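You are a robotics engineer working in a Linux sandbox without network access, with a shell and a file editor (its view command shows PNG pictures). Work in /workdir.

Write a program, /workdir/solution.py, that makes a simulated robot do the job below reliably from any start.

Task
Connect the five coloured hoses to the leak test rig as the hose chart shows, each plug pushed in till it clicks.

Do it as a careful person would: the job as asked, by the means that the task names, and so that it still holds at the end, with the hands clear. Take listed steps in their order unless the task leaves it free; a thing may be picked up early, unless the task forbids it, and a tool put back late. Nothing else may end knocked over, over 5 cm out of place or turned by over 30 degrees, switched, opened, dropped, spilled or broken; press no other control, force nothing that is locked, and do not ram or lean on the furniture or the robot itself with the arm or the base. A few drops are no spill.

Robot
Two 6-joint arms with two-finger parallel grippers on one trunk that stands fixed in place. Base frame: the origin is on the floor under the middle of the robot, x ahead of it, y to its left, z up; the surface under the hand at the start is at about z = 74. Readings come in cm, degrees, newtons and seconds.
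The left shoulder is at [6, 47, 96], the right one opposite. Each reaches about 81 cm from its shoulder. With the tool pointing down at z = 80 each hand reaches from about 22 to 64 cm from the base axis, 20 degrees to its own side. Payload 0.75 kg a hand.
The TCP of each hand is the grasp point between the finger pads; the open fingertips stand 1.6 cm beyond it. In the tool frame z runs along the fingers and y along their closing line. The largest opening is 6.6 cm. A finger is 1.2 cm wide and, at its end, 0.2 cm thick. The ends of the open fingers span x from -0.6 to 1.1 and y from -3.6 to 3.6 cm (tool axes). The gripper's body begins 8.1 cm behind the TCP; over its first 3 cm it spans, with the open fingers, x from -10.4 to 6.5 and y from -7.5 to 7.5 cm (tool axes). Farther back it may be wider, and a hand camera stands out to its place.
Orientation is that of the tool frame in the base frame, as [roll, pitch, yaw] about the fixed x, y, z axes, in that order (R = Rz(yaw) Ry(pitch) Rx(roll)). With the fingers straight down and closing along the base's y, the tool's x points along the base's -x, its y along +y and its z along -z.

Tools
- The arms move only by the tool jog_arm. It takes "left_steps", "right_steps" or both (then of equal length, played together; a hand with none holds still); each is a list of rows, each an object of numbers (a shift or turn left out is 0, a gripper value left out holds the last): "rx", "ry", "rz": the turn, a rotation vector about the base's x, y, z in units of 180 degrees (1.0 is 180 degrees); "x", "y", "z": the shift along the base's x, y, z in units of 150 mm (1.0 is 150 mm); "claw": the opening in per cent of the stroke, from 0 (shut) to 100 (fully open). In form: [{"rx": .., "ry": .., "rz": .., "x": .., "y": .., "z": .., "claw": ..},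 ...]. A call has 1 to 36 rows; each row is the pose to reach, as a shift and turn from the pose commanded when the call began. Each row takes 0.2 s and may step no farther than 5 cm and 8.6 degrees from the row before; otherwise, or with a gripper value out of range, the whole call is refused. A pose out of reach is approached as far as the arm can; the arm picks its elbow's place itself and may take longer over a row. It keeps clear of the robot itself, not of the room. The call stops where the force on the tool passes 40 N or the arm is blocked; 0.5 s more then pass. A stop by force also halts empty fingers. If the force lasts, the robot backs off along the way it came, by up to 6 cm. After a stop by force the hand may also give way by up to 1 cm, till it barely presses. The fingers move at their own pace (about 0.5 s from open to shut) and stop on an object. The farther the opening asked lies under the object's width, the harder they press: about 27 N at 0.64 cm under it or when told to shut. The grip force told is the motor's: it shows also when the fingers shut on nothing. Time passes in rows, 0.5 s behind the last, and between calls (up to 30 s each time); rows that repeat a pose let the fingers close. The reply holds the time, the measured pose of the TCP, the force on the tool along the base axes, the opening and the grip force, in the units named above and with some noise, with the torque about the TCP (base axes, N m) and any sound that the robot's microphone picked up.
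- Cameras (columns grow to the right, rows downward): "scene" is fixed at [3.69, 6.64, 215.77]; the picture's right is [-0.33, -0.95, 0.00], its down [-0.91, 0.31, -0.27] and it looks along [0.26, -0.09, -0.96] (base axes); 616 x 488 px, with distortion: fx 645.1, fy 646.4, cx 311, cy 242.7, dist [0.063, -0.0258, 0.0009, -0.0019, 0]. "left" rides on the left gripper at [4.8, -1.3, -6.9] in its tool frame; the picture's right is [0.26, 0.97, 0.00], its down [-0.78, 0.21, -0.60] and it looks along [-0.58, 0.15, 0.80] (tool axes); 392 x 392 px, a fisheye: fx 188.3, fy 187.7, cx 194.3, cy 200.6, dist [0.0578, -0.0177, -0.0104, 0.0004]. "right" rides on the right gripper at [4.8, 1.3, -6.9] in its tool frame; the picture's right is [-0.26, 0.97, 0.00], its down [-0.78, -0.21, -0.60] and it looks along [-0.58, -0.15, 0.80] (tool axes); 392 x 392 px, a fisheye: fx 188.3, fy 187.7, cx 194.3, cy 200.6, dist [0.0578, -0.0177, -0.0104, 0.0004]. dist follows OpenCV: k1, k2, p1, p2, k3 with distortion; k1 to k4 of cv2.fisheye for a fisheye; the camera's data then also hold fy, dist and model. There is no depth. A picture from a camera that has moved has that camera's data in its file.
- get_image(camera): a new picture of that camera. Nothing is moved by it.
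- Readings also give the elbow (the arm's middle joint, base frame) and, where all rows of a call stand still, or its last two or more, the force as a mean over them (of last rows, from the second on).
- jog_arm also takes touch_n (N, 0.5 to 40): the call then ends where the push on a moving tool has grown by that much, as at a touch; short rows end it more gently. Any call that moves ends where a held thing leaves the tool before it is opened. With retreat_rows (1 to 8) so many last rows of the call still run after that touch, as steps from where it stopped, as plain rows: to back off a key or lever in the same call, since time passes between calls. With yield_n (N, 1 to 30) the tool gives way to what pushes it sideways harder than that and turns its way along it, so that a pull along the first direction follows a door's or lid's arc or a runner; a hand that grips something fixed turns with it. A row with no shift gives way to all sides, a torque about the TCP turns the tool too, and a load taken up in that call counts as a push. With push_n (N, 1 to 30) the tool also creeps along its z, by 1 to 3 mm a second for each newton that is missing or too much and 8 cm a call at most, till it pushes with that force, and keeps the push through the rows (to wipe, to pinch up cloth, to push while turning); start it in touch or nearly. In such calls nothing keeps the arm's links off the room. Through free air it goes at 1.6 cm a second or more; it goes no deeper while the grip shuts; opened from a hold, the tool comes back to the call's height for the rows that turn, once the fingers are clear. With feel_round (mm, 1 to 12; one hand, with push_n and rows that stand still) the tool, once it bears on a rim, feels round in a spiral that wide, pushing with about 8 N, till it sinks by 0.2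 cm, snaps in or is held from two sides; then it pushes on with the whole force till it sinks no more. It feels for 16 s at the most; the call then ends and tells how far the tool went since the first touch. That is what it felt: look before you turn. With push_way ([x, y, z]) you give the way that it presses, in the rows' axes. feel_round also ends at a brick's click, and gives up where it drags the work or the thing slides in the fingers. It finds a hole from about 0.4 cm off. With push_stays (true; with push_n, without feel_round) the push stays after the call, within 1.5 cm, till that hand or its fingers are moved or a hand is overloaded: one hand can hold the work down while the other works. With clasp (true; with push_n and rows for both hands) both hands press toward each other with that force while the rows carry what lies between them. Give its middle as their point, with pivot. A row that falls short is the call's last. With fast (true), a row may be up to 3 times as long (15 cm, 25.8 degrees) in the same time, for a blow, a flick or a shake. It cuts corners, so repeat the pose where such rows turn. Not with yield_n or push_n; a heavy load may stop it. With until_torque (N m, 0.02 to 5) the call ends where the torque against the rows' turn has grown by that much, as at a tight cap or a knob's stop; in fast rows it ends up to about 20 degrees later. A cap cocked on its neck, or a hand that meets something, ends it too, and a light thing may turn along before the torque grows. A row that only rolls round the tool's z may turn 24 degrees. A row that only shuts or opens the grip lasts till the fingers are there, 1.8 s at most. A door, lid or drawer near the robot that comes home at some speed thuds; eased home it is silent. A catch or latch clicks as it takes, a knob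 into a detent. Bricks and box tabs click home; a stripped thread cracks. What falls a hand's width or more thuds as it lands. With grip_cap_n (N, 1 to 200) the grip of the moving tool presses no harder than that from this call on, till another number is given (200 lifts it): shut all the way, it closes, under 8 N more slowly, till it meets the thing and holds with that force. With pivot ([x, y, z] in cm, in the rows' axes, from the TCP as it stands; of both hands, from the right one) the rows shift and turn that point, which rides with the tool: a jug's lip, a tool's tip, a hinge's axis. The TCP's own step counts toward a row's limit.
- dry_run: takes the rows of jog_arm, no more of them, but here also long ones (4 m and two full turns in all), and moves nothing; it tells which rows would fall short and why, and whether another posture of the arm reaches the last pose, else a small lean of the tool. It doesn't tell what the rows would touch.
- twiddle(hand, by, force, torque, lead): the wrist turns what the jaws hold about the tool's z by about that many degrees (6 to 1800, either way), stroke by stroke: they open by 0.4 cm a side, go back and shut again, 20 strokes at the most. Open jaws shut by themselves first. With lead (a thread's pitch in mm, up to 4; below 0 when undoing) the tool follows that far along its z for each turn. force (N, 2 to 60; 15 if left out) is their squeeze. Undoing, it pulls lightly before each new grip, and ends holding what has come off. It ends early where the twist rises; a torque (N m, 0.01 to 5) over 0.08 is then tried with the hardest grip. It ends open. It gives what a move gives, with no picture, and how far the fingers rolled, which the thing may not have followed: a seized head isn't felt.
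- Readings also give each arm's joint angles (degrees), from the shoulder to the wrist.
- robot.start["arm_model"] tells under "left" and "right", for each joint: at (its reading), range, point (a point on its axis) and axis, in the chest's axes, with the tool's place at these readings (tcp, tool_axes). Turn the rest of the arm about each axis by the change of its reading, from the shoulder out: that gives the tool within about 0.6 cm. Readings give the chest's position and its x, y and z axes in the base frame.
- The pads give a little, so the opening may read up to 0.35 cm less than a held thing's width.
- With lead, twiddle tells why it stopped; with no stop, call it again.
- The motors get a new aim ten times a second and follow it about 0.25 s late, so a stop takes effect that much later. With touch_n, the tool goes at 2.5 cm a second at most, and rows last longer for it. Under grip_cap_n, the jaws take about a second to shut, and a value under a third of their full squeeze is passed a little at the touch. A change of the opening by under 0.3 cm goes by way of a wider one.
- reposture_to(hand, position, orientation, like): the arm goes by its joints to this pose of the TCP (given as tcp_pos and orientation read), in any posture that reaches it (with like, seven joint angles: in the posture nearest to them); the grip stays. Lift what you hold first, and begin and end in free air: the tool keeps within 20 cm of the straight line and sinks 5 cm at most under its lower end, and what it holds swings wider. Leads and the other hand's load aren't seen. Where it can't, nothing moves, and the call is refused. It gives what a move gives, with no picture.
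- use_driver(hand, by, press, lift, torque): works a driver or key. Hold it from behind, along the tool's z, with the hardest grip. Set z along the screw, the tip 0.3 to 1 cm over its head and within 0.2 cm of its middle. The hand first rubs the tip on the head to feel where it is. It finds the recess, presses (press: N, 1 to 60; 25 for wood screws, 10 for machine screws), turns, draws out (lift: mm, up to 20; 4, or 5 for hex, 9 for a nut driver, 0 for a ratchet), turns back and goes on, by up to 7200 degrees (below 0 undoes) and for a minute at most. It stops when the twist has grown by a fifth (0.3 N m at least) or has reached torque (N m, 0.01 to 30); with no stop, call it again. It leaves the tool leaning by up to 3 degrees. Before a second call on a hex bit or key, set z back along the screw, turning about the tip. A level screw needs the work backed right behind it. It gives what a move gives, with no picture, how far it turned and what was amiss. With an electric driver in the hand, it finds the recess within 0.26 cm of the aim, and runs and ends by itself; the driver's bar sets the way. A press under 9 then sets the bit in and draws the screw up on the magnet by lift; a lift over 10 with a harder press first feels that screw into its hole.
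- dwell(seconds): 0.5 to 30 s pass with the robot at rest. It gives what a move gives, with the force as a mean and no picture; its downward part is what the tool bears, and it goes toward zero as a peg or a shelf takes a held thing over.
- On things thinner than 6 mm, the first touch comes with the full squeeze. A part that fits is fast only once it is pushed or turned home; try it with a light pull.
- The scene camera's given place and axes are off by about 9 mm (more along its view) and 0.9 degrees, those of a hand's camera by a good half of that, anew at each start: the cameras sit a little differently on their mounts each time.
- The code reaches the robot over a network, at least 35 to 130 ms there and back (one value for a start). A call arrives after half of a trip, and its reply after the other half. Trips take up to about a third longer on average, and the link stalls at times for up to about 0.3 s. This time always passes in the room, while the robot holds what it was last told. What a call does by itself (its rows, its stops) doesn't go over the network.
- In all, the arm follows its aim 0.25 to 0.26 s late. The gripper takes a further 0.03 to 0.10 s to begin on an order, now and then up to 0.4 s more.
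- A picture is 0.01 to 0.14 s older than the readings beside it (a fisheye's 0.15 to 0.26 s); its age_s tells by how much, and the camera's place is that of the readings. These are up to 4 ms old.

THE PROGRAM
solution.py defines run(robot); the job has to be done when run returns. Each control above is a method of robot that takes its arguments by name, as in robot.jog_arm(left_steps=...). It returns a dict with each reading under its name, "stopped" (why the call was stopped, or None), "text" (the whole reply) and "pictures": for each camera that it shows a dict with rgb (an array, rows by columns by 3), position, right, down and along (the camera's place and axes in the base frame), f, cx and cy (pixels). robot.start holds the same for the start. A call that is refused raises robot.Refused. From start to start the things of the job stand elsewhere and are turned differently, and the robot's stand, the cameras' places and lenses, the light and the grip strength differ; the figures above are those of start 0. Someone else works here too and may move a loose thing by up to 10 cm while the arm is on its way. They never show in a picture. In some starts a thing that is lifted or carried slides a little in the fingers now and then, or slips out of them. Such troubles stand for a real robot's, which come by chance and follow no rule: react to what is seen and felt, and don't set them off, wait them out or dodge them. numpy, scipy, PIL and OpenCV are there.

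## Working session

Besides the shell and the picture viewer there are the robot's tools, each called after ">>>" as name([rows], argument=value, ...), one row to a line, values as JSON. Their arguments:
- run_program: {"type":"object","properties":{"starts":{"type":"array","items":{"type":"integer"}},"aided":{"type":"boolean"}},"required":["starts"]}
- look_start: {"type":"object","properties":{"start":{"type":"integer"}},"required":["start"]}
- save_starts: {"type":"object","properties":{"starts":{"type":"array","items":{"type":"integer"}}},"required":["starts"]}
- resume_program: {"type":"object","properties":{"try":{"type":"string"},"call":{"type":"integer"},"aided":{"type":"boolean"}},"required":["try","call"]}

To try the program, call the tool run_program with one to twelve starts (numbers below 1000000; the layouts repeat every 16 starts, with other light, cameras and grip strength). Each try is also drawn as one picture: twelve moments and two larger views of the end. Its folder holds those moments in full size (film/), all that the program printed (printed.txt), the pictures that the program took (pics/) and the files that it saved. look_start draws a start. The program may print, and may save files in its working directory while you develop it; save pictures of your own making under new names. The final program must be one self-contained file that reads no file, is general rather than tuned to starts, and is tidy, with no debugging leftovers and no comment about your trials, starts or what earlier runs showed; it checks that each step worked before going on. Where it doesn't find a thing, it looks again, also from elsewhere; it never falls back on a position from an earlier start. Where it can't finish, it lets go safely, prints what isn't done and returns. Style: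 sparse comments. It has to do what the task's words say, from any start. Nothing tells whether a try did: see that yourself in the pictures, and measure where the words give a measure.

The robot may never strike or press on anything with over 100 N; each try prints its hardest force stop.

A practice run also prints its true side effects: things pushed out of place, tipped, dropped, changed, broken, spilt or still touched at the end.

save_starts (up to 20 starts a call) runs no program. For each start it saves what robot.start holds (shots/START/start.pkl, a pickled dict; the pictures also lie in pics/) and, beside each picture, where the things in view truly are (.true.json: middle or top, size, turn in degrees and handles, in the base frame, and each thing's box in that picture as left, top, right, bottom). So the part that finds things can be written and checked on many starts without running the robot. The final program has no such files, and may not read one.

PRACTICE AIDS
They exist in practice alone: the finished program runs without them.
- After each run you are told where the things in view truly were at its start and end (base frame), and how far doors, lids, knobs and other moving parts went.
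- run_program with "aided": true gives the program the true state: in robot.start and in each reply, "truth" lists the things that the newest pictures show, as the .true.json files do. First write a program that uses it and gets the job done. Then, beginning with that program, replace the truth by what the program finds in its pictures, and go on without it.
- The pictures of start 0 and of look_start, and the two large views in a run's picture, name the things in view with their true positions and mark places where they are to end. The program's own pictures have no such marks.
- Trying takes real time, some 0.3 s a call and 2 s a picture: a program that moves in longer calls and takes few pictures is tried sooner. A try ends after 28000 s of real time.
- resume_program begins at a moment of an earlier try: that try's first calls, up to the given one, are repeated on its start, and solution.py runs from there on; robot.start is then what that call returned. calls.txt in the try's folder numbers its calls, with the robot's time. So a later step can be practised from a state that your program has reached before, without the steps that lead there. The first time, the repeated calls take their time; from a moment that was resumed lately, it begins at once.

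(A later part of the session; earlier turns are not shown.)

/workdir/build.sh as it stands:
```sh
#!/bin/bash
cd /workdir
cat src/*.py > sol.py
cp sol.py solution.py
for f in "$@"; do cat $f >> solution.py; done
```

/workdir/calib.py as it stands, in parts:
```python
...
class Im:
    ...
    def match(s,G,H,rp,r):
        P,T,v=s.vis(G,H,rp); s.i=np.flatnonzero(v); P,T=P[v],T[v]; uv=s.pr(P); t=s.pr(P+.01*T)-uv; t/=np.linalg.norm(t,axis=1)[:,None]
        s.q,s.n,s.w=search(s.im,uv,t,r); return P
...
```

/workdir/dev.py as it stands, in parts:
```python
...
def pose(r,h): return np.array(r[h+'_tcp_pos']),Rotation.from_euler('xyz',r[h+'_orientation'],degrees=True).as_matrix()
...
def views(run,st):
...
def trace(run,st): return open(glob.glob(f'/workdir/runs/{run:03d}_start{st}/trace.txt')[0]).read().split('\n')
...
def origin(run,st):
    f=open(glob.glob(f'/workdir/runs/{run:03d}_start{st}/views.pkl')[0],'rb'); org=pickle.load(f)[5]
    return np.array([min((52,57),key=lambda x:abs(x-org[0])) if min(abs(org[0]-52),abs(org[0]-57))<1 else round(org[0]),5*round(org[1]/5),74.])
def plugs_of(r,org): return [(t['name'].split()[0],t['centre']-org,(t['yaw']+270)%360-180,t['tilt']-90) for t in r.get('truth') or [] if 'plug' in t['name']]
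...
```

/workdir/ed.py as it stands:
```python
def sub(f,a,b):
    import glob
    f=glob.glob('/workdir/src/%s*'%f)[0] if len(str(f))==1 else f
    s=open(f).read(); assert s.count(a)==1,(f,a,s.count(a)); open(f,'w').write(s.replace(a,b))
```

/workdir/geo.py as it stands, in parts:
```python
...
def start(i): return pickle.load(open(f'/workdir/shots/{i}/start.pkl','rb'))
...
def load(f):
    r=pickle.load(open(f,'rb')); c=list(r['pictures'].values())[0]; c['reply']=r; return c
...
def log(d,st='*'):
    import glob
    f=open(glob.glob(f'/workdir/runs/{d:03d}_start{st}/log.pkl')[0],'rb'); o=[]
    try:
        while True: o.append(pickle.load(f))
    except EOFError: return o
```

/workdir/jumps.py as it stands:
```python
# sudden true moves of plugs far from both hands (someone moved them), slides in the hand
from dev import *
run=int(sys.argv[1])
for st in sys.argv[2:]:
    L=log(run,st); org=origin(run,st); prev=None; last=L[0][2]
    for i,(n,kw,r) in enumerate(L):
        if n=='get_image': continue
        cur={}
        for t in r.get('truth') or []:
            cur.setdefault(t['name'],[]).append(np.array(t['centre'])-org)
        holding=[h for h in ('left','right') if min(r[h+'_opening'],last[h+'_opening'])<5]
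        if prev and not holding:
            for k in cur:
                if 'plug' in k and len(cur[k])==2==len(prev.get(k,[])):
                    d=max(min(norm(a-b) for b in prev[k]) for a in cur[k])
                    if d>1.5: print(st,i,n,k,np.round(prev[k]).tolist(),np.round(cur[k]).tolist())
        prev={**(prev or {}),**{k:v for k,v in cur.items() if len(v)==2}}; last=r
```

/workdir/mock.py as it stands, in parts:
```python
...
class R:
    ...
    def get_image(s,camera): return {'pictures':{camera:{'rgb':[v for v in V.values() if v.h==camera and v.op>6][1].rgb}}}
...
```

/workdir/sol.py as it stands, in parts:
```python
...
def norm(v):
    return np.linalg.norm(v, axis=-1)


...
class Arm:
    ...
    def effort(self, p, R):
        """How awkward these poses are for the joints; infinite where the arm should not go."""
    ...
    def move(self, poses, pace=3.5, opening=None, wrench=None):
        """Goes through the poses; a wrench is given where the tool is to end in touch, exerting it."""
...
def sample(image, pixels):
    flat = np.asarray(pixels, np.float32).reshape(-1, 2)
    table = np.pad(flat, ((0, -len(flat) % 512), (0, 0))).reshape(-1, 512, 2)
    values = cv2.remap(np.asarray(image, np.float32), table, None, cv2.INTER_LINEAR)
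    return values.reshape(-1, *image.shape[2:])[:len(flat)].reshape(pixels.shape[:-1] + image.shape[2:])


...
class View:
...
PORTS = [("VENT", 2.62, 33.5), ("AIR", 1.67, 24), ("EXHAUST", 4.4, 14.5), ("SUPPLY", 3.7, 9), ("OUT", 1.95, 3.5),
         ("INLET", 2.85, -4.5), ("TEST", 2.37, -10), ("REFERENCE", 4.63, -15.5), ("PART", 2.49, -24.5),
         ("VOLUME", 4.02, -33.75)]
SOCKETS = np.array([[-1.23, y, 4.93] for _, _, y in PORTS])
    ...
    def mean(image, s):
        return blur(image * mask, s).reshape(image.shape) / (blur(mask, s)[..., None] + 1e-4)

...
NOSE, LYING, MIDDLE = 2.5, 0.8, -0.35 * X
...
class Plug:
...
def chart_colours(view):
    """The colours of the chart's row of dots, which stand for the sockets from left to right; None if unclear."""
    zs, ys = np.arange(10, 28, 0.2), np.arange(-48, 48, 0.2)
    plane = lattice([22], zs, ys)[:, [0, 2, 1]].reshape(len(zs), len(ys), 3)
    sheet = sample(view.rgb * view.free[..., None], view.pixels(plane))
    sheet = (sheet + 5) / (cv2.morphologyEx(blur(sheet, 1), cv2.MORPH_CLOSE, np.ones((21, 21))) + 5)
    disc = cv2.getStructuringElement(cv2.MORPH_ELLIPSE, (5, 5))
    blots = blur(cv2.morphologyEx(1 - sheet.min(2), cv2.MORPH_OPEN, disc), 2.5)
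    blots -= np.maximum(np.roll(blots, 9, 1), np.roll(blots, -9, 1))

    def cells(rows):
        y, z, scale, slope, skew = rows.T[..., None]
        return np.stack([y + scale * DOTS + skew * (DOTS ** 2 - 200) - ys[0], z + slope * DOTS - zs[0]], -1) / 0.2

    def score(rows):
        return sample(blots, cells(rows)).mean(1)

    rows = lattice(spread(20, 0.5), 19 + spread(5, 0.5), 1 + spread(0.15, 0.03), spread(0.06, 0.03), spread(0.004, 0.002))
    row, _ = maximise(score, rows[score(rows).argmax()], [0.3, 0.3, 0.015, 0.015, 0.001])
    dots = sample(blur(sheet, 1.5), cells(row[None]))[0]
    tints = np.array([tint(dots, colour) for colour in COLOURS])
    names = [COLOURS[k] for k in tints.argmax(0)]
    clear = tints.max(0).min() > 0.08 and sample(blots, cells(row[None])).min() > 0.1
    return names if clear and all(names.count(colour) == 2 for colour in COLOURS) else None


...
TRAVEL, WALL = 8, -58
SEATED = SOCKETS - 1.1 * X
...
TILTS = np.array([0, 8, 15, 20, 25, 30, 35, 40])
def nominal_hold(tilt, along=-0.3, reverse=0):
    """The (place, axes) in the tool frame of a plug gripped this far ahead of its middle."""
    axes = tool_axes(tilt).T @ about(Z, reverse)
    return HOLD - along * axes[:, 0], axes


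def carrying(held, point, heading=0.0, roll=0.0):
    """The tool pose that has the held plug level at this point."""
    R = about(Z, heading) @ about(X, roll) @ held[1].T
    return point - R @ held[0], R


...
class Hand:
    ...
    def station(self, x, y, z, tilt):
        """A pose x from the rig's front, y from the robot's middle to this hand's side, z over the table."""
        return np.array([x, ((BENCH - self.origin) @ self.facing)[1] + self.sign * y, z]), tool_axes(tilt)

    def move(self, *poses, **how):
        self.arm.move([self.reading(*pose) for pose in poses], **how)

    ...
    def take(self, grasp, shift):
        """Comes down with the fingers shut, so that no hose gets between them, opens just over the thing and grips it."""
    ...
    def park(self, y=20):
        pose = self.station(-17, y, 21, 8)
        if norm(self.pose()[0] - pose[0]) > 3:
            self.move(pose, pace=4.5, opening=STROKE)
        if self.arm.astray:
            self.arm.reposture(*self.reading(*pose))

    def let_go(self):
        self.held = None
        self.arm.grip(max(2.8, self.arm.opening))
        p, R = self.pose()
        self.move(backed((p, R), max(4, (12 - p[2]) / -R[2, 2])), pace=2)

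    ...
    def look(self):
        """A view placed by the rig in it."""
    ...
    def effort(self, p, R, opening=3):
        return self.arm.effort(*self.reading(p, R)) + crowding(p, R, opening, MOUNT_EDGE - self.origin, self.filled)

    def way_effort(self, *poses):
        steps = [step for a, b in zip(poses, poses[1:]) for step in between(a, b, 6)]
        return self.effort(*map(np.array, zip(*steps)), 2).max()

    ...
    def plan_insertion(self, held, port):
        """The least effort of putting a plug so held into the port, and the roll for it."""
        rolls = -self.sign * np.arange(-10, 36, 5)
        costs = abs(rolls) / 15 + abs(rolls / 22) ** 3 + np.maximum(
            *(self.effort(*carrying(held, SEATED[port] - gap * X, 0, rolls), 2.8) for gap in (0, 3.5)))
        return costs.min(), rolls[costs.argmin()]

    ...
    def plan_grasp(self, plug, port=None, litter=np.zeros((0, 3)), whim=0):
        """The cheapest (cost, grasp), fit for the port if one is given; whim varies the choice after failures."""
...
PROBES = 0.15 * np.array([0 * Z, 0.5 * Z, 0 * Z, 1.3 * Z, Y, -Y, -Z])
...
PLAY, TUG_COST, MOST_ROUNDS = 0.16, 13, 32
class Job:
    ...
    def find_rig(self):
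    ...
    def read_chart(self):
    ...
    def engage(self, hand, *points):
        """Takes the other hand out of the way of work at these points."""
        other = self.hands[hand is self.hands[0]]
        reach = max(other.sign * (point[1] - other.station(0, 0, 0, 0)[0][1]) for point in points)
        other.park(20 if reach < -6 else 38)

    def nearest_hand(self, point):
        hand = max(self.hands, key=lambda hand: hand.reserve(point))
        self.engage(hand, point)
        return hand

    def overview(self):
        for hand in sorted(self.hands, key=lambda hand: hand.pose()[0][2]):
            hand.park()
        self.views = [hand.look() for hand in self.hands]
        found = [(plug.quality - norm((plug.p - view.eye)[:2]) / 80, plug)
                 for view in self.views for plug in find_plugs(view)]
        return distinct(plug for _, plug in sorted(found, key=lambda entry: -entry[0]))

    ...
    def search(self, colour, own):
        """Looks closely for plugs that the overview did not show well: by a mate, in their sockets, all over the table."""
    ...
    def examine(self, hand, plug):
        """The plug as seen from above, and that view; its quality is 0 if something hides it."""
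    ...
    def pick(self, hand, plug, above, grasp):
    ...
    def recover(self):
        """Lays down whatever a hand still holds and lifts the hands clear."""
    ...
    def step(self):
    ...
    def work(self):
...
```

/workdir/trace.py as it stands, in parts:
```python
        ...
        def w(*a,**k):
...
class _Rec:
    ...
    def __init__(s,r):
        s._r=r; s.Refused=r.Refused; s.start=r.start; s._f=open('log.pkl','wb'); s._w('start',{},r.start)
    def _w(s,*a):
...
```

```bash
cd /workdir && cat > t49.py <<'E'
# believed nose offset from the socket before a push and after its first stage
from dev import *
import re
A=[]
for run in (14,15):
  for d in sorted(glob.glob(f'runs/{run:03d}_start*')):
    st=d.split('start')[1]; L,V=views(run,st); org=origin(run,st); o=[]
    for l in trace(run,st):
        m=re.match(r'\s*(\d+)\s+(.*)',l)
        if not m: continue
        n,t=int(m[1]),m[2]
        if t.startswith('> insert'): port=int(t[-2]); k=-1; nf=0
        if t.startswith('< fit_held'): nf+=1
        if t.startswith('> press_home'): port=None
        if t.startswith('> push'): n0=n; contact=np.array(re.search(r'\[(.*?)\]',t)[1].split(),float)
        if t.startswith('< push') and port is not None:
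            v=V[max(x for x in V if x<n0)]; h=v.h; pr=PROBES[nf//2-1]
            est=[v.p+pose(L[i][2],h)[0]-pose(v.last,h)[0]-contact+pr for i in (n0,n0+1)]
            a=min(plugs_of(L[n0+1][2],org),key=lambda q:norm(q[1]-SEATED[port]))[1]+NOSE*X-SOCKETS[port]-[.03,0,.07]
            s=1 if h=='left' else -1
            A.append(np.r_[int(st),s,'True' in t,est[0]*[1,s,1],est[1]*[1,s,1],a*[1,s,1]])
            if st in sys.argv and run==15: print(st,h[0],port,'True' in t,*est,a)
A=np.array(A)
for ok in (1,0): B=A[A[:,2]==ok,3:]; print(ok,len(B),B.mean(0),B.std(0))
E
python t49.py 114 121
```

```text
114 l 3 False [-0.42 -0.03 -0.02] [-0.13 -0.25 -0.33] [-0.  -0.3 -0.4]
114 l 3 True [-0.5   0.02  0.1 ] [0.21 0.01 0.05] [0.3 0.  0. ]
114 l 1 False [-0.47  0.16 -0.08] [-0.14 -0.04 -0.41] [-0.  -0.1 -0.5]
114 l 1 True [-0.48 -0.06  0.06] [0.21 0.01 0.08] [ 0.3 -0.1  0. ]
114 l 0 True [-0.4  -0.11  0.11] [ 0.21 -0.06 -0.11] [ 0.2  0.  -0.2]
114 l 2 False [-0.34  0.06  0.12] [ 0.13 -0.22 -0.21] [-0.  -0.3 -0.2]
114 l 2 True [-0.4   0.02  0.13] [ 0.34  0.06 -0.09] [0.2 0.  0. ]
114 l 4 False [-0.37 -0.09  0.12] [-0.31 -0.35 -0.37] [-0.  -0.4 -0.7]
114 l 4 True [-0.32 -0.08  0.25] [ 0.24 -0.03  0.02] [0.4 0.  0. ]
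114 r 5 False [-0.25  0.02  0.18] [ 0.04  0.25 -0.2 ] [-0.   0.3 -0.3]
114 r 5 False [-0.4   0.    0.31] [ 0.02  0.16 -0.19] [-0.   0.2 -0.3]
114 r 5 False [-0.61 -0.1   0.06] [ 0.04  0.15 -0.25] [-0.   0.2 -0.3]
114 r 5 True [-0.29 -0.13  0.39] [0.14 0.13 0.06] [0.2 0.1 0. ]
114 r 6 False [-0.46 -0.06 -0.03] [ 0.09  0.27 -0.09] [-0.   0.2 -0.1]
114 r 6 True [-0.29 -0.12  0.22] [ 0.28  0.12 -0.06] [0.1 0.1 0. ]
114 r 8 True [-0.42  0.01 -0.03] [0.25 0.03 0.03] [0.3 0.  0.1]
114 r 9 True [-0.33 -0.07  0.08] [ 0.32  0.04 -0.  ] [0.2  0.05 0.1 ]
114 r 7 True [-0.45 -0.12  0.07] [ 0.25  0.1  -0.05] [0.3 0.  0. ]
121 l 3 True [-0.55 -0.08 -0.28] [0.28 0.09 0.1 ] [0.2 0.1 0.1]
121 l 1 True [-0.28 -0.08  0.12] [ 0.31 -0.04 -0.16] [ 0.3 -0.1 -0.3]
121 l 0 True [-0.41  0.1   0.02] [ 0.29 -0.13 -0.03] [ 0.1  0.  -0.1]
121 l 2 True [-0.36  0.1   0.06] [ 0.16 -0.08 -0.18] [ 0.2 -0.1 -0.3]
121 l 4 True [-0.44 -0.03  0.19] [ 0.14 -0.05 -0.04] [ 0.2  0.  -0.1]
121 r 5 True [-0.29 -0.07  0.01] [ 0.24  0.05 -0.12] [-0.   0.1 -0.1]
121 r 6 True [-0.42 -0.03 -0.  ] [ 0.36 -0.01  0.03] [0.3 0.  0. ]
121 r 8 True [-0.36 -0.07  0.01] [ 0.32  0.01 -0.05] [0.2 0.  0. ]
121 r 9 True [-0.38  0.05 -0.17] [0.28 0.04 0.05] [0.3  0.05 0.1 ]
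121 r 7 False [-0.39 -0.02 -0.02] [0.24 0.12 0.06] [-0.   0.2  0.2]
121 r 7 False [-0.37 -0.1   0.18] [ 0.41  0.16 -0.1 ] [-0.   0.2  0.2]
121 r 7 False [-0.26 -0.04 -0.02] [ 0.23  0.16 -0.01] [-0.   0.3  0.2]
121 r 7 False [-0.31  0.02  0.31] [0.19 0.18 0.03] [-0.   0.3  0.2]
121 r 7 True [-0.32  0.18  0.07] [ 0.39 -0.03 -0.09] [0.2 0.  0. ]
1 239 [-0.41 -0.01  0.02  0.21 -0.05 -0.04  0.21 -0.03 -0.02] [0.07 0.08 0.09 0.11 0.07 0.07 0.12 0.06 0.09]
0 44 [-0.41 -0.01  0.04 -0.01 -0.17 -0.19  0.04 -0.2  -0.25] [0.07 0.1  0.11 0.16 0.09 0.12 0.12 0.1  0.28]
```

```bash
cd /workdir && cp -r src src_v5 && cat > e11.py <<'E'
from ed import sub
sub(2,'((0, -len(flat) % 512), (0, 0))','((0, 512 - len(flat) % 512), (0, 0))')
sub(6,'PROBES = 0.15 * np.array([0 * Z, 0.5 * Z, 0 * Z, 1.3 * Z, Y, -Y, -Z])','PROBES = ((0.04, 0), (0.12, 0.08), (0.05, 0.03), (0.2, 0.18), (0.2, 0), (-0.12, 0.05), (0, -0.15))')
sub(6,'''        for probe in PROBES:
''','''        for aside, up in PROBES:
''')
sub(6,'SOCKETS[port] - NOSE * X + probe, 0, roll)','SOCKETS[port] + [-NOSE, hand.sign * aside, up], 0, roll)')
sub(6,'PLAY, TUG_COST, MOST_ROUNDS = 0.16,','PLAY, TUG_COST, MOST_ROUNDS = 0.125,')
sub(6,'''        views, seen = ((above, view), plug) if view.placed else''','''        facing_rig = view.placed and view.R[0, 0] < 0.15
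        views, seen = ((above, view), plug) if facing_rig else''')
sub(6,'''        shift = close.p - plug.p
        if view.placed and close.p[2] < LYING + 0.35:
            shift += (close.p - view.eye) * (LYING - close.p[2]) / (close.p - view.eye)[2]
        p, R = hand.take(grasp, shift)
''','''        lower = 0.4 * (close.p[2] - LYING) * facing_rig + 0.2 * (self.fumbles[colour] > 1)
        p, R = hand.take(grasp, close.p - plug.p + lower * (close.p - view.eye) / (view.eye - close.p)[2])
''')
E
python e11.py; ./build.sh trace.py; python jumps.py 15 2>&1 | tail -20; tail -3 runs/015_start125/calls.txt | cut -c1-200
```

```text
564 737.5 s dwell
565 737.6 s get_image
566 743.0 s jog_arm
```

```bash
cd /workdir && ls runs | head -20; python - <<'E'
from dev import *
for d in glob.glob('runs/00[4678]*'):
    try:
        r=pickle.load(open(d+'/log.pkl','rb'))[2]; print(d,r.get('clock'),[k for k in r if not k.startswith(('left','right'))],list(r.get('pictures',{})))
    except Exception as e: print(d,e)
E
```

```text
002_start0
003_start0
004_start0
005_start17
005_start21
005_start25
005_start31
006_start0
007_start16
008_start0
009_start0
009_start1
009_start5
009_start9
010_start1
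011_start0
011_start1
011_start13
011_start2
011_start6
runs/007_start16 0.0 ['stopped', 'text', 'clock', 'chest position', 'chest axes', 'pictures', 'arm_model'] ['scene', 'right', 'left']
runs/008_start0 0.0 ['stopped', 'text', 'clock', 'chest position', 'chest axes', 'truth', 'pictures', 'arm_model'] ['scene', 'right', 'left']
runs/006_start0 [Errno 2] No such file or directory: 'runs/006_start0/log.pkl'
runs/004_start0 [Errno 2] No such file or directory: 'runs/004_start0/log.pkl'
```

>>> resume_program(try="015_start125", call=566, aided=true)

```text
start 125: the program crashed; ended at 743 s after 0 calls; force stops 0; side effects: none; picture: runs/016_start125/film.png
truly, at the start (base frame, cm): black hose middle [37.4, 17.0, 74.4]; black hose plug middle [49.0, 11.5, 74.8], turned -127.0 degrees; black hose plug middle [45.6, 7.2, 74.8], turned -129.0 degrees; blue hose middle [39.4, 23.6, 74.4]; blue hose plug middle [52.3, 25.5, 74.8], turned -94.0 degrees; blue hose plug middle [51.5, 20.1, 74.8], turned -94.0 degrees; yellow hose middle [26.9, -18.2, 74.5]; yellow hose plug middle [38.6, -13.6, 74.8], turned -85.0 degrees; yellow hose plug middle [39.8, -19.0, 74.9], turned -85.0 degrees; red hose middle [36.2, -24.7, 74.4]; red hose plug middle [48.5, -28.4, 74.8], turned -122.0 degrees; red hose plug middle [45.8, -33.1, 74.8], turned -118.0 degrees; green hose middle [33.5, -16.8, 74.4]; green hose plug middle [42.4, -7.6, 74.8], turned -56.0 degrees; green hose plug middle [45.3, -12.1, 74.8], turned -57.0 degrees
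truly, at the end (base frame, cm): black hose middle [43.3, 19.1, 76.5]; black hose plug middle [54.6, 28.5, 79.0], turned -90.0 degrees; black hose plug middle [54.7, 9.5, 79.0], turned -90.0 degrees; blue hose middle [42.8, 11.5, 76.6]; blue hose plug middle [54.7, 19.0, 79.0], turned -90.0 degrees; blue hose plug middle [54.7, 4.0, 79.0], turned -90.0 degrees; yellow hose middle [42.5, -5.3, 76.6]; yellow hose plug middle [54.7, -1.5, 79.0], turned -90.0 degrees; yellow hose plug middle [54.7, -9.5, 79.0], turned -89.0 degrees; red hose middle [43.6, -24.4, 76.5]; red hose plug middle [54.5, -15.0, 79.0], turned -89.0 degrees; red hose plug middle [54.7, -29.5, 79.0], turned -90.0 degrees; green hose middle [43.4, -28.9, 76.3]; green hose plug middle [54.7, -20.5, 79.0], turned -89.0 degrees; green hose plug middle [54.7, -38.7, 79.0], turned -89.0 degrees; hose chart middle [80.6, -8.0, 87.5], turned -90.0 degrees
real 0 cpu 1
Traceback (most recent call last):
  File "solution.py", line 1469, in run
    try: _run(_Rec(robot))
         ~~~~^^^^^^^^^^^^^
  File "solution.py", line 1407, in run
    job = Job(robot)
  File "solution.py", line 996, in __init__
    self.hands = [Hand(robot, side, self.filled) for side in ("left", "right")]
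                  ~~~~^^^^^^^^^^^^^^^^^^^^^^^^^^
  File "solution.py", line 821, in __init__
    self.camera = Camera(robot.start["pictures"][side], self.arm)
                         ~~~~~~~~~~~~~~~~~~~~~~~^^^^^^
KeyError: 'left'
```

```bash
cd /workdir && python - <<'E'
from ed import sub
sub('/workdir/trace.py',"s._r=r; s.Refused=r.Refused; s.start=r.start;","""s._r=r; s.Refused=r.Refused; s.start=dict(r.start)
        if 'left' not in s.start['pictures']: s.start['pictures']={h:r.get_image(camera=h)['pictures'][h] for h in ('left','right')}
       """)
E
./build.sh trace.py; tail -22 solution.py | head -8
```

```text
    for n in ('find_hole','fit_held','chart_colours','seat_gap'):
        if n in globals(): wrap(globals(),n,False)
class _Rec:
    n=0
    def __init__(s,r):
        s._r=r; s.Refused=r.Refused; s.start=dict(r.start)
        if 'left' not in s.start['pictures']: s.start['pictures']={h:r.get_image(camera=h)['pictures'][h] for h in ('left','right')}
        s._f=open('log.pkl','wb'); s._w('start',{},r.start)
```

>>> resume_program(try="015_start125", call=566, aided=true)

```text
start 125: the program ran to its end; ended at 1249 s after 382 calls; force stops 1, the hardest at 40 N; side effects: none; picture: runs/017_start125/film.png
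truly, at the start (base frame, cm): black hose middle [37.4, 17.0, 74.4]; black hose plug middle [49.0, 11.5, 74.8], turned -127.0 degrees; black hose plug middle [45.6, 7.2, 74.8], turned -129.0 degrees; blue hose middle [39.4, 23.6, 74.4]; blue hose plug middle [52.3, 25.5, 74.8], turned -94.0 degrees; blue hose plug middle [51.5, 20.1, 74.8], turned -94.0 degrees; yellow hose middle [26.9, -18.2, 74.5]; yellow hose plug middle [38.6, -13.6, 74.8], turned -85.0 degrees; yellow hose plug middle [39.8, -19.0, 74.9], turned -85.0 degrees; red hose middle [36.2, -24.7, 74.4]; red hose plug middle [48.5, -28.4, 74.8], turned -122.0 degrees; red hose plug middle [45.8, -33.1, 74.8], turned -118.0 degrees; green hose middle [33.5, -16.8, 74.4]; green hose plug middle [42.4, -7.6, 74.8], turned -56.0 degrees; green hose plug middle [45.3, -12.1, 74.8], turned -57.0 degrees
truly, at the end (base frame, cm): black hose middle [43.3, 19.1, 76.5]; black hose plug middle [54.7, 28.5, 79.0], turned -90.0 degrees; black hose plug middle [54.7, 9.5, 79.0], turned -90.0 degrees; blue hose middle [42.9, 11.5, 76.6]; blue hose plug middle [54.7, 19.0, 79.0], turned -90.0 degrees; blue hose plug middle [54.7, 4.0, 79.0], turned -90.0 degrees; yellow hose middle [42.5, -5.2, 76.6]; yellow hose plug middle [54.7, -1.5, 79.0], turned -90.0 degrees; yellow hose plug middle [54.7, -9.5, 79.0], turned -90.0 degrees; red hose middle [43.7, -24.7, 76.5]; red hose plug middle [54.7, -15.0, 79.0], turned -90.0 degrees; red hose plug middle [54.7, -29.5, 79.0], turned -90.0 degrees; green hose middle [43.4, -28.7, 76.4]; green hose plug middle [54.7, -20.5, 79.0], turned -90.0 degrees; green hose plug middle [54.7, -38.7, 79.0], turned -90.0 degrees; hose chart middle [80.6, -8.0, 87.5], turned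 -90.0 degrees
the blue plug is not where it seemed to be
no hand can take the black plug where it lies
the yellow plug is not where it seemed to be
the yellow plug is not where it seemed to be
the red plug is not where it seemed to be
the red plug is not where it seemed to be
All five hoses are connected.
real 1155 cpu 117
```

```bash
cd /workdir && cat > t50.py <<'E'
from dev import *
L,V=views(14,102)
class R:
    start=L[0][2]
    class Refused(Exception): pass
J=Job(R())
print(sorted({(int(d.split('start')[1])%16,*map(int,origin(int(d[5:8]),d.split('start')[1])[:2])) for d in glob.glob('runs/01[345]*')}))
for x in (47,52,57,60,62):
  for y in (-15,-10,-5,0,5,10):
    for h in J.hands: h.origin=np.array([x,y,74.])
    o=[]
    for port in range(10):
        J.filled.clear(); J.filled.update(set(range(10))-{port})
        c,t=min((h.plan_insertion(nominal_hold(t),port)[0],t) for h in J.hands for t in TILTS[2:]); o.append('%4.1f/%d'%(c,t))
    print(x,y,*o)
E
python t50.py; for d in runs/01[345]*; do grep -m1 -n "< chart" $d/trace.txt | cut -c1-12; done | sort | uniq -c
```

```text
[(0, 57, -5), (1, 57, -10), (2, 57, 5), (3, 57, 0), (4, 57, 5), (5, 57, 0), (6, 57, 0), (7, 57, 0), (8, 57, 5), (9, 52, 5), (10, 52, 0), (11, 57, -5), (12, 57, 0), (13, 57, -5), (13, 58, -5), (14, 57, 0), (15, 57, -5)]
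47 -15  0.0/25  0.0/25  0.0/25  0.0/25  0.0/25  0.0/25  0.0/25  0.1/20  0.7/20  3.5/30
47 -10  0.0/25  0.0/25  0.0/25  0.0/25  0.0/25  0.0/25  0.0/25  0.0/25  0.5/20  3.7/30
47 -5  0.1/20  0.0/25  0.0/25  0.0/25  0.0/25  0.0/25  0.0/25  0.0/25  0.3/25  1.7/35
47 0  0.3/20  0.0/25  0.0/25  0.0/25  0.0/25  0.0/25  0.0/25  0.0/25  0.1/40  1.2/35
47 5  0.5/20  0.1/20  0.0/25  0.0/25  0.0/25  0.0/25  0.0/25  0.0/25  0.1/40  0.5/40
47 10  0.6/15  0.4/20  0.0/25  0.0/25  0.0/25  0.0/25  0.0/25  0.0/25  0.1/40  0.1/40
52 -15  0.0/25  0.0/25  0.0/35  0.0/25  0.0/25  0.0/25  0.0/25  0.1/20  0.5/20  2.6/35
52 -10  0.0/25  0.0/25  0.0/25  0.0/35  0.0/25  0.0/25  0.0/25  0.0/25  0.4/25  3.5/30
52 -5  0.0/25  0.0/25  0.0/25  0.0/25  0.0/30  0.0/25  0.0/25  0.0/25  0.3/25  1.7/35
52 0  0.1/20  0.0/25  0.0/25  0.0/25  0.0/25  0.0/25  0.0/25  0.0/25  0.1/40  1.1/40
52 5  0.3/20  0.1/25  0.0/25  0.0/25  0.0/25  0.0/35  0.0/25  0.0/25  0.1/40  0.4/40
52 10  0.6/20  0.1/20  0.0/25  0.0/25  0.0/25  0.0/25  0.1/35  0.0/25  0.1/40  0.1/40
57 -15  0.0/25  0.0/25  0.7/40  0.0/30  0.0/25  0.0/25  0.0/25  0.0/25  0.5/20  2.6/35
57 -10  0.0/25  0.0/25  0.0/35  0.5/40  0.0/30  0.0/25  0.0/25  0.0/25  0.3/25  3.1/35
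57 -5  0.0/25  0.0/25  0.0/25  0.0/35  0.4/40  0.0/25  0.0/25  0.0/25  0.3/25  1.7/40
57 0  0.1/25  0.0/25  0.0/25  0.0/25  0.1/40  0.0/35  0.0/25  0.0/25  0.1/40  0.8/40
57 5  0.1/20  0.0/25  0.0/25  0.0/25  0.0/25  0.7/40  0.0/35  0.0/25  0.1/40  0.4/40
57 10  0.1/20  0.1/20  0.0/25  0.0/25  0.0/25  0.0/30  0.8/40  0.0/30  0.1/40  0.1/40
60 -15  0.0/25  0.0/30  1.5/40  0.1/40  0.0/25  0.0/25  0.0/25  0.0/25  0.3/25  2.5/35
60 -10  0.0/25  0.0/25  0.3/40  1.4/40  0.0/35  0.0/25  0.0/25  0.0/25  0.3/25  3.1/35
60 -5  0.0/25  0.0/25  0.0/30  0.4/40  1.1/40  0.0/30  0.0/25  0.0/25  0.3/25  1.4/40
60 0  0.0/25  0.0/25  0.0/25  0.0/30  0.5/40  0.3/40  0.0/30  0.0/25  0.1/40  0.8/40
60 5  0.1/20  0.0/25  0.0/25  0.0/25  0.0/30  1.5/40  0.1/40  0.0/25  0.1/40  0.4/40
60 10  0.1/20  0.0/25  0.0/25  0.0/25  0.0/25  0.1/40  1.7/40  0.1/40  0.1/40  0.1/40
62 -15  0.0/25  0.0/35  2.5/40  0.4/40  0.0/30  0.0/25  0.0/25  0.0/25  0.3/25  2.3/35
62 -10  0.0/25  0.0/25  0.8/40  2.3/40  0.2/40  0.0/25  0.0/25  0.0/25  0.3/25  2.4/30
62 -5  0.0/25  0.0/25  0.0/35  0.9/40  1.9/40  0.0/35  0.0/25  0.0/25  0.3/25  1.4/40
62 0  0.0/25  0.0/25  0.0/25  0.0/35  1.1/40  0.8/40  0.0/35  0.0/25  0.1/40  0.8/40
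62 5  0.0/25  0.0/25  0.0/25  0.0/25  0.1/35  2.5/40  0.6/40  0.0/30  0.1/40  0.4/40
62 10  0.1/25  0.0/25  0.0/25  0.0/25  0.0/25  0.5/40  2.8/40  0.5/40  0.1/40  0.1/40
     36 2:  10  < ch
```

```bash
cd /workdir && cat > t51.py <<'E'
from dev import *
import sol,inspect
src=inspect.getsource(chart_colours).replace('return names if','return (tints.max(0).min(),(np.sort(tints,0)[-1]-np.sort(tints,0)[-2]).min(),sample(blots, cells(row[None])).min(),*row) if')
exec(src); A=[]
for d in sorted(glob.glob('runs/01[345]*')):
    run,st=int(d[5:8]),d.split('start')[1]; L,V=views(run,st); v=V[min(V)]
    M=np.array([w.match for w in V.values()]); b=np.median([np.median(w.rgb[w.free]) for w in V.values()])
    A.append([int(st),v.match,*chart_colours(v),np.median(M),(M<.6).mean(),b])
A=np.array(A); print(A.min(0)); print(np.median(A,0)); print(A.max(0))
E
python t51.py
```

```text
[  0.     0.7    0.11   0.11   0.24  -6.72  18.33   0.95  -0.02  -0.     0.73   0.   135.5 ]
[103.5    0.76   0.16   0.16   0.34   1.61  18.8    1.    -0.    -0.     0.77   0.01 153.5 ]
[125.     0.84   0.21   0.21   0.43   7.35  19.4    1.04   0.02   0.     0.79   0.1  194.  ]
```

```bash
cd /workdir && cat > e12.py <<'E'
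from ed import sub
sub(4,'tints.max(0).min() > 0.08','tints.max(0).min() > 0.05')
sub(6,'0.125, 13, 32','0.125, 13, 48')
sub(6,'''    def work(self):
        self.find_rig()
        self.read_chart()
        for _ in range(MOST_ROUNDS):
            try:
                self.step()
            except (Failed, self.robot.Refused) as trouble:
                print(trouble)
            if len(self.checked) == len(PORTS):
                break
        self.recover()
        for hand in self.hands:
            hand.park()


def run(robot):
    job = Job(robot)
    try:
        job.work()
    except (Failed, robot.Refused) as trouble:
        print(trouble)
''','''    def attempt(self, action, times=1):
        for _ in range(times):
            try:
                action()
                return True
            except (Failed, self.robot.Refused) as trouble:
                print(trouble)
        return False


def run(robot):
    job = Job(robot)
    if job.attempt(job.find_rig, 2) and job.attempt(job.read_chart, 2):
        for _ in range(MOST_ROUNDS):
            job.attempt(job.step)
            if len(job.checked) == len(PORTS):
                break
        for action in [job.recover] + [hand.park for hand in job.hands]:
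            job.attempt(action, 2)
''')
E
python e12.py
cat > scramble.py <<'E'


_rc=Job.read_chart
def _scr(self):
    _rc(self)
    rnd=np.random.default_rng(int(abs(sum(self.robot.start['left_tcp_pos']))*100))
    for k in range(3):
        try:
            self.recover(); P=[p for p in self.overview() if p.quality>.55]; plug=P[rnd.integers(len(P))]
            hand=self.nearest_hand(plug.p); plug,view=self.examine(hand,plug); c,g=hand.plan_grasp(plug)
            self.pick(hand,plug,view,g)
            for _ in range(100):
                spot=np.r_[rnd.uniform(-20,-6),np.clip(plug.p[1]+rnd.uniform(-14,14),-40,42),TRAVEL]; hd=plug.heading+rnd.uniform(-50,50)
                a,b=carrying(hand.held,spot,hd),carrying(hand.held,spot-5.5*Z,hd)
                if hand.effort(*a)+hand.effort(*b)+hand.way_effort(hand.pose(),a)<3: break
            self.engage(hand,spot,plug.p); hand.move(a,b,pace=2); hand.let_go()
        except Failed as e: _say('scramble',e)
    self.recover()
    for hand in self.hands:
        for h in self.hands: h.park(30)
        x,y=rnd.uniform(-20,-11),rnd.uniform(5,32); d=rnd.choice([-1,1])*rnd.uniform(6,11)
        try:
            hand.move(hand.station(x,y,8,10),opening=0); hand.look(); hand.move(hand.station(x,y,1.75,10),wrench=np.zeros(6))
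            hand.move(hand.station(x,max(y+d,0),1.75,10),pace=1.5,wrench=np.zeros(6)); hand.let_go()
        except Failed as e: _say('scramble',e)
    _say('SCRAMBLED')
Job.read_chart=_scr
MOST_ROUNDS=30
E
./build.sh trace.py scramble.py; python -c "import solution"
```

```text
(no output)
```

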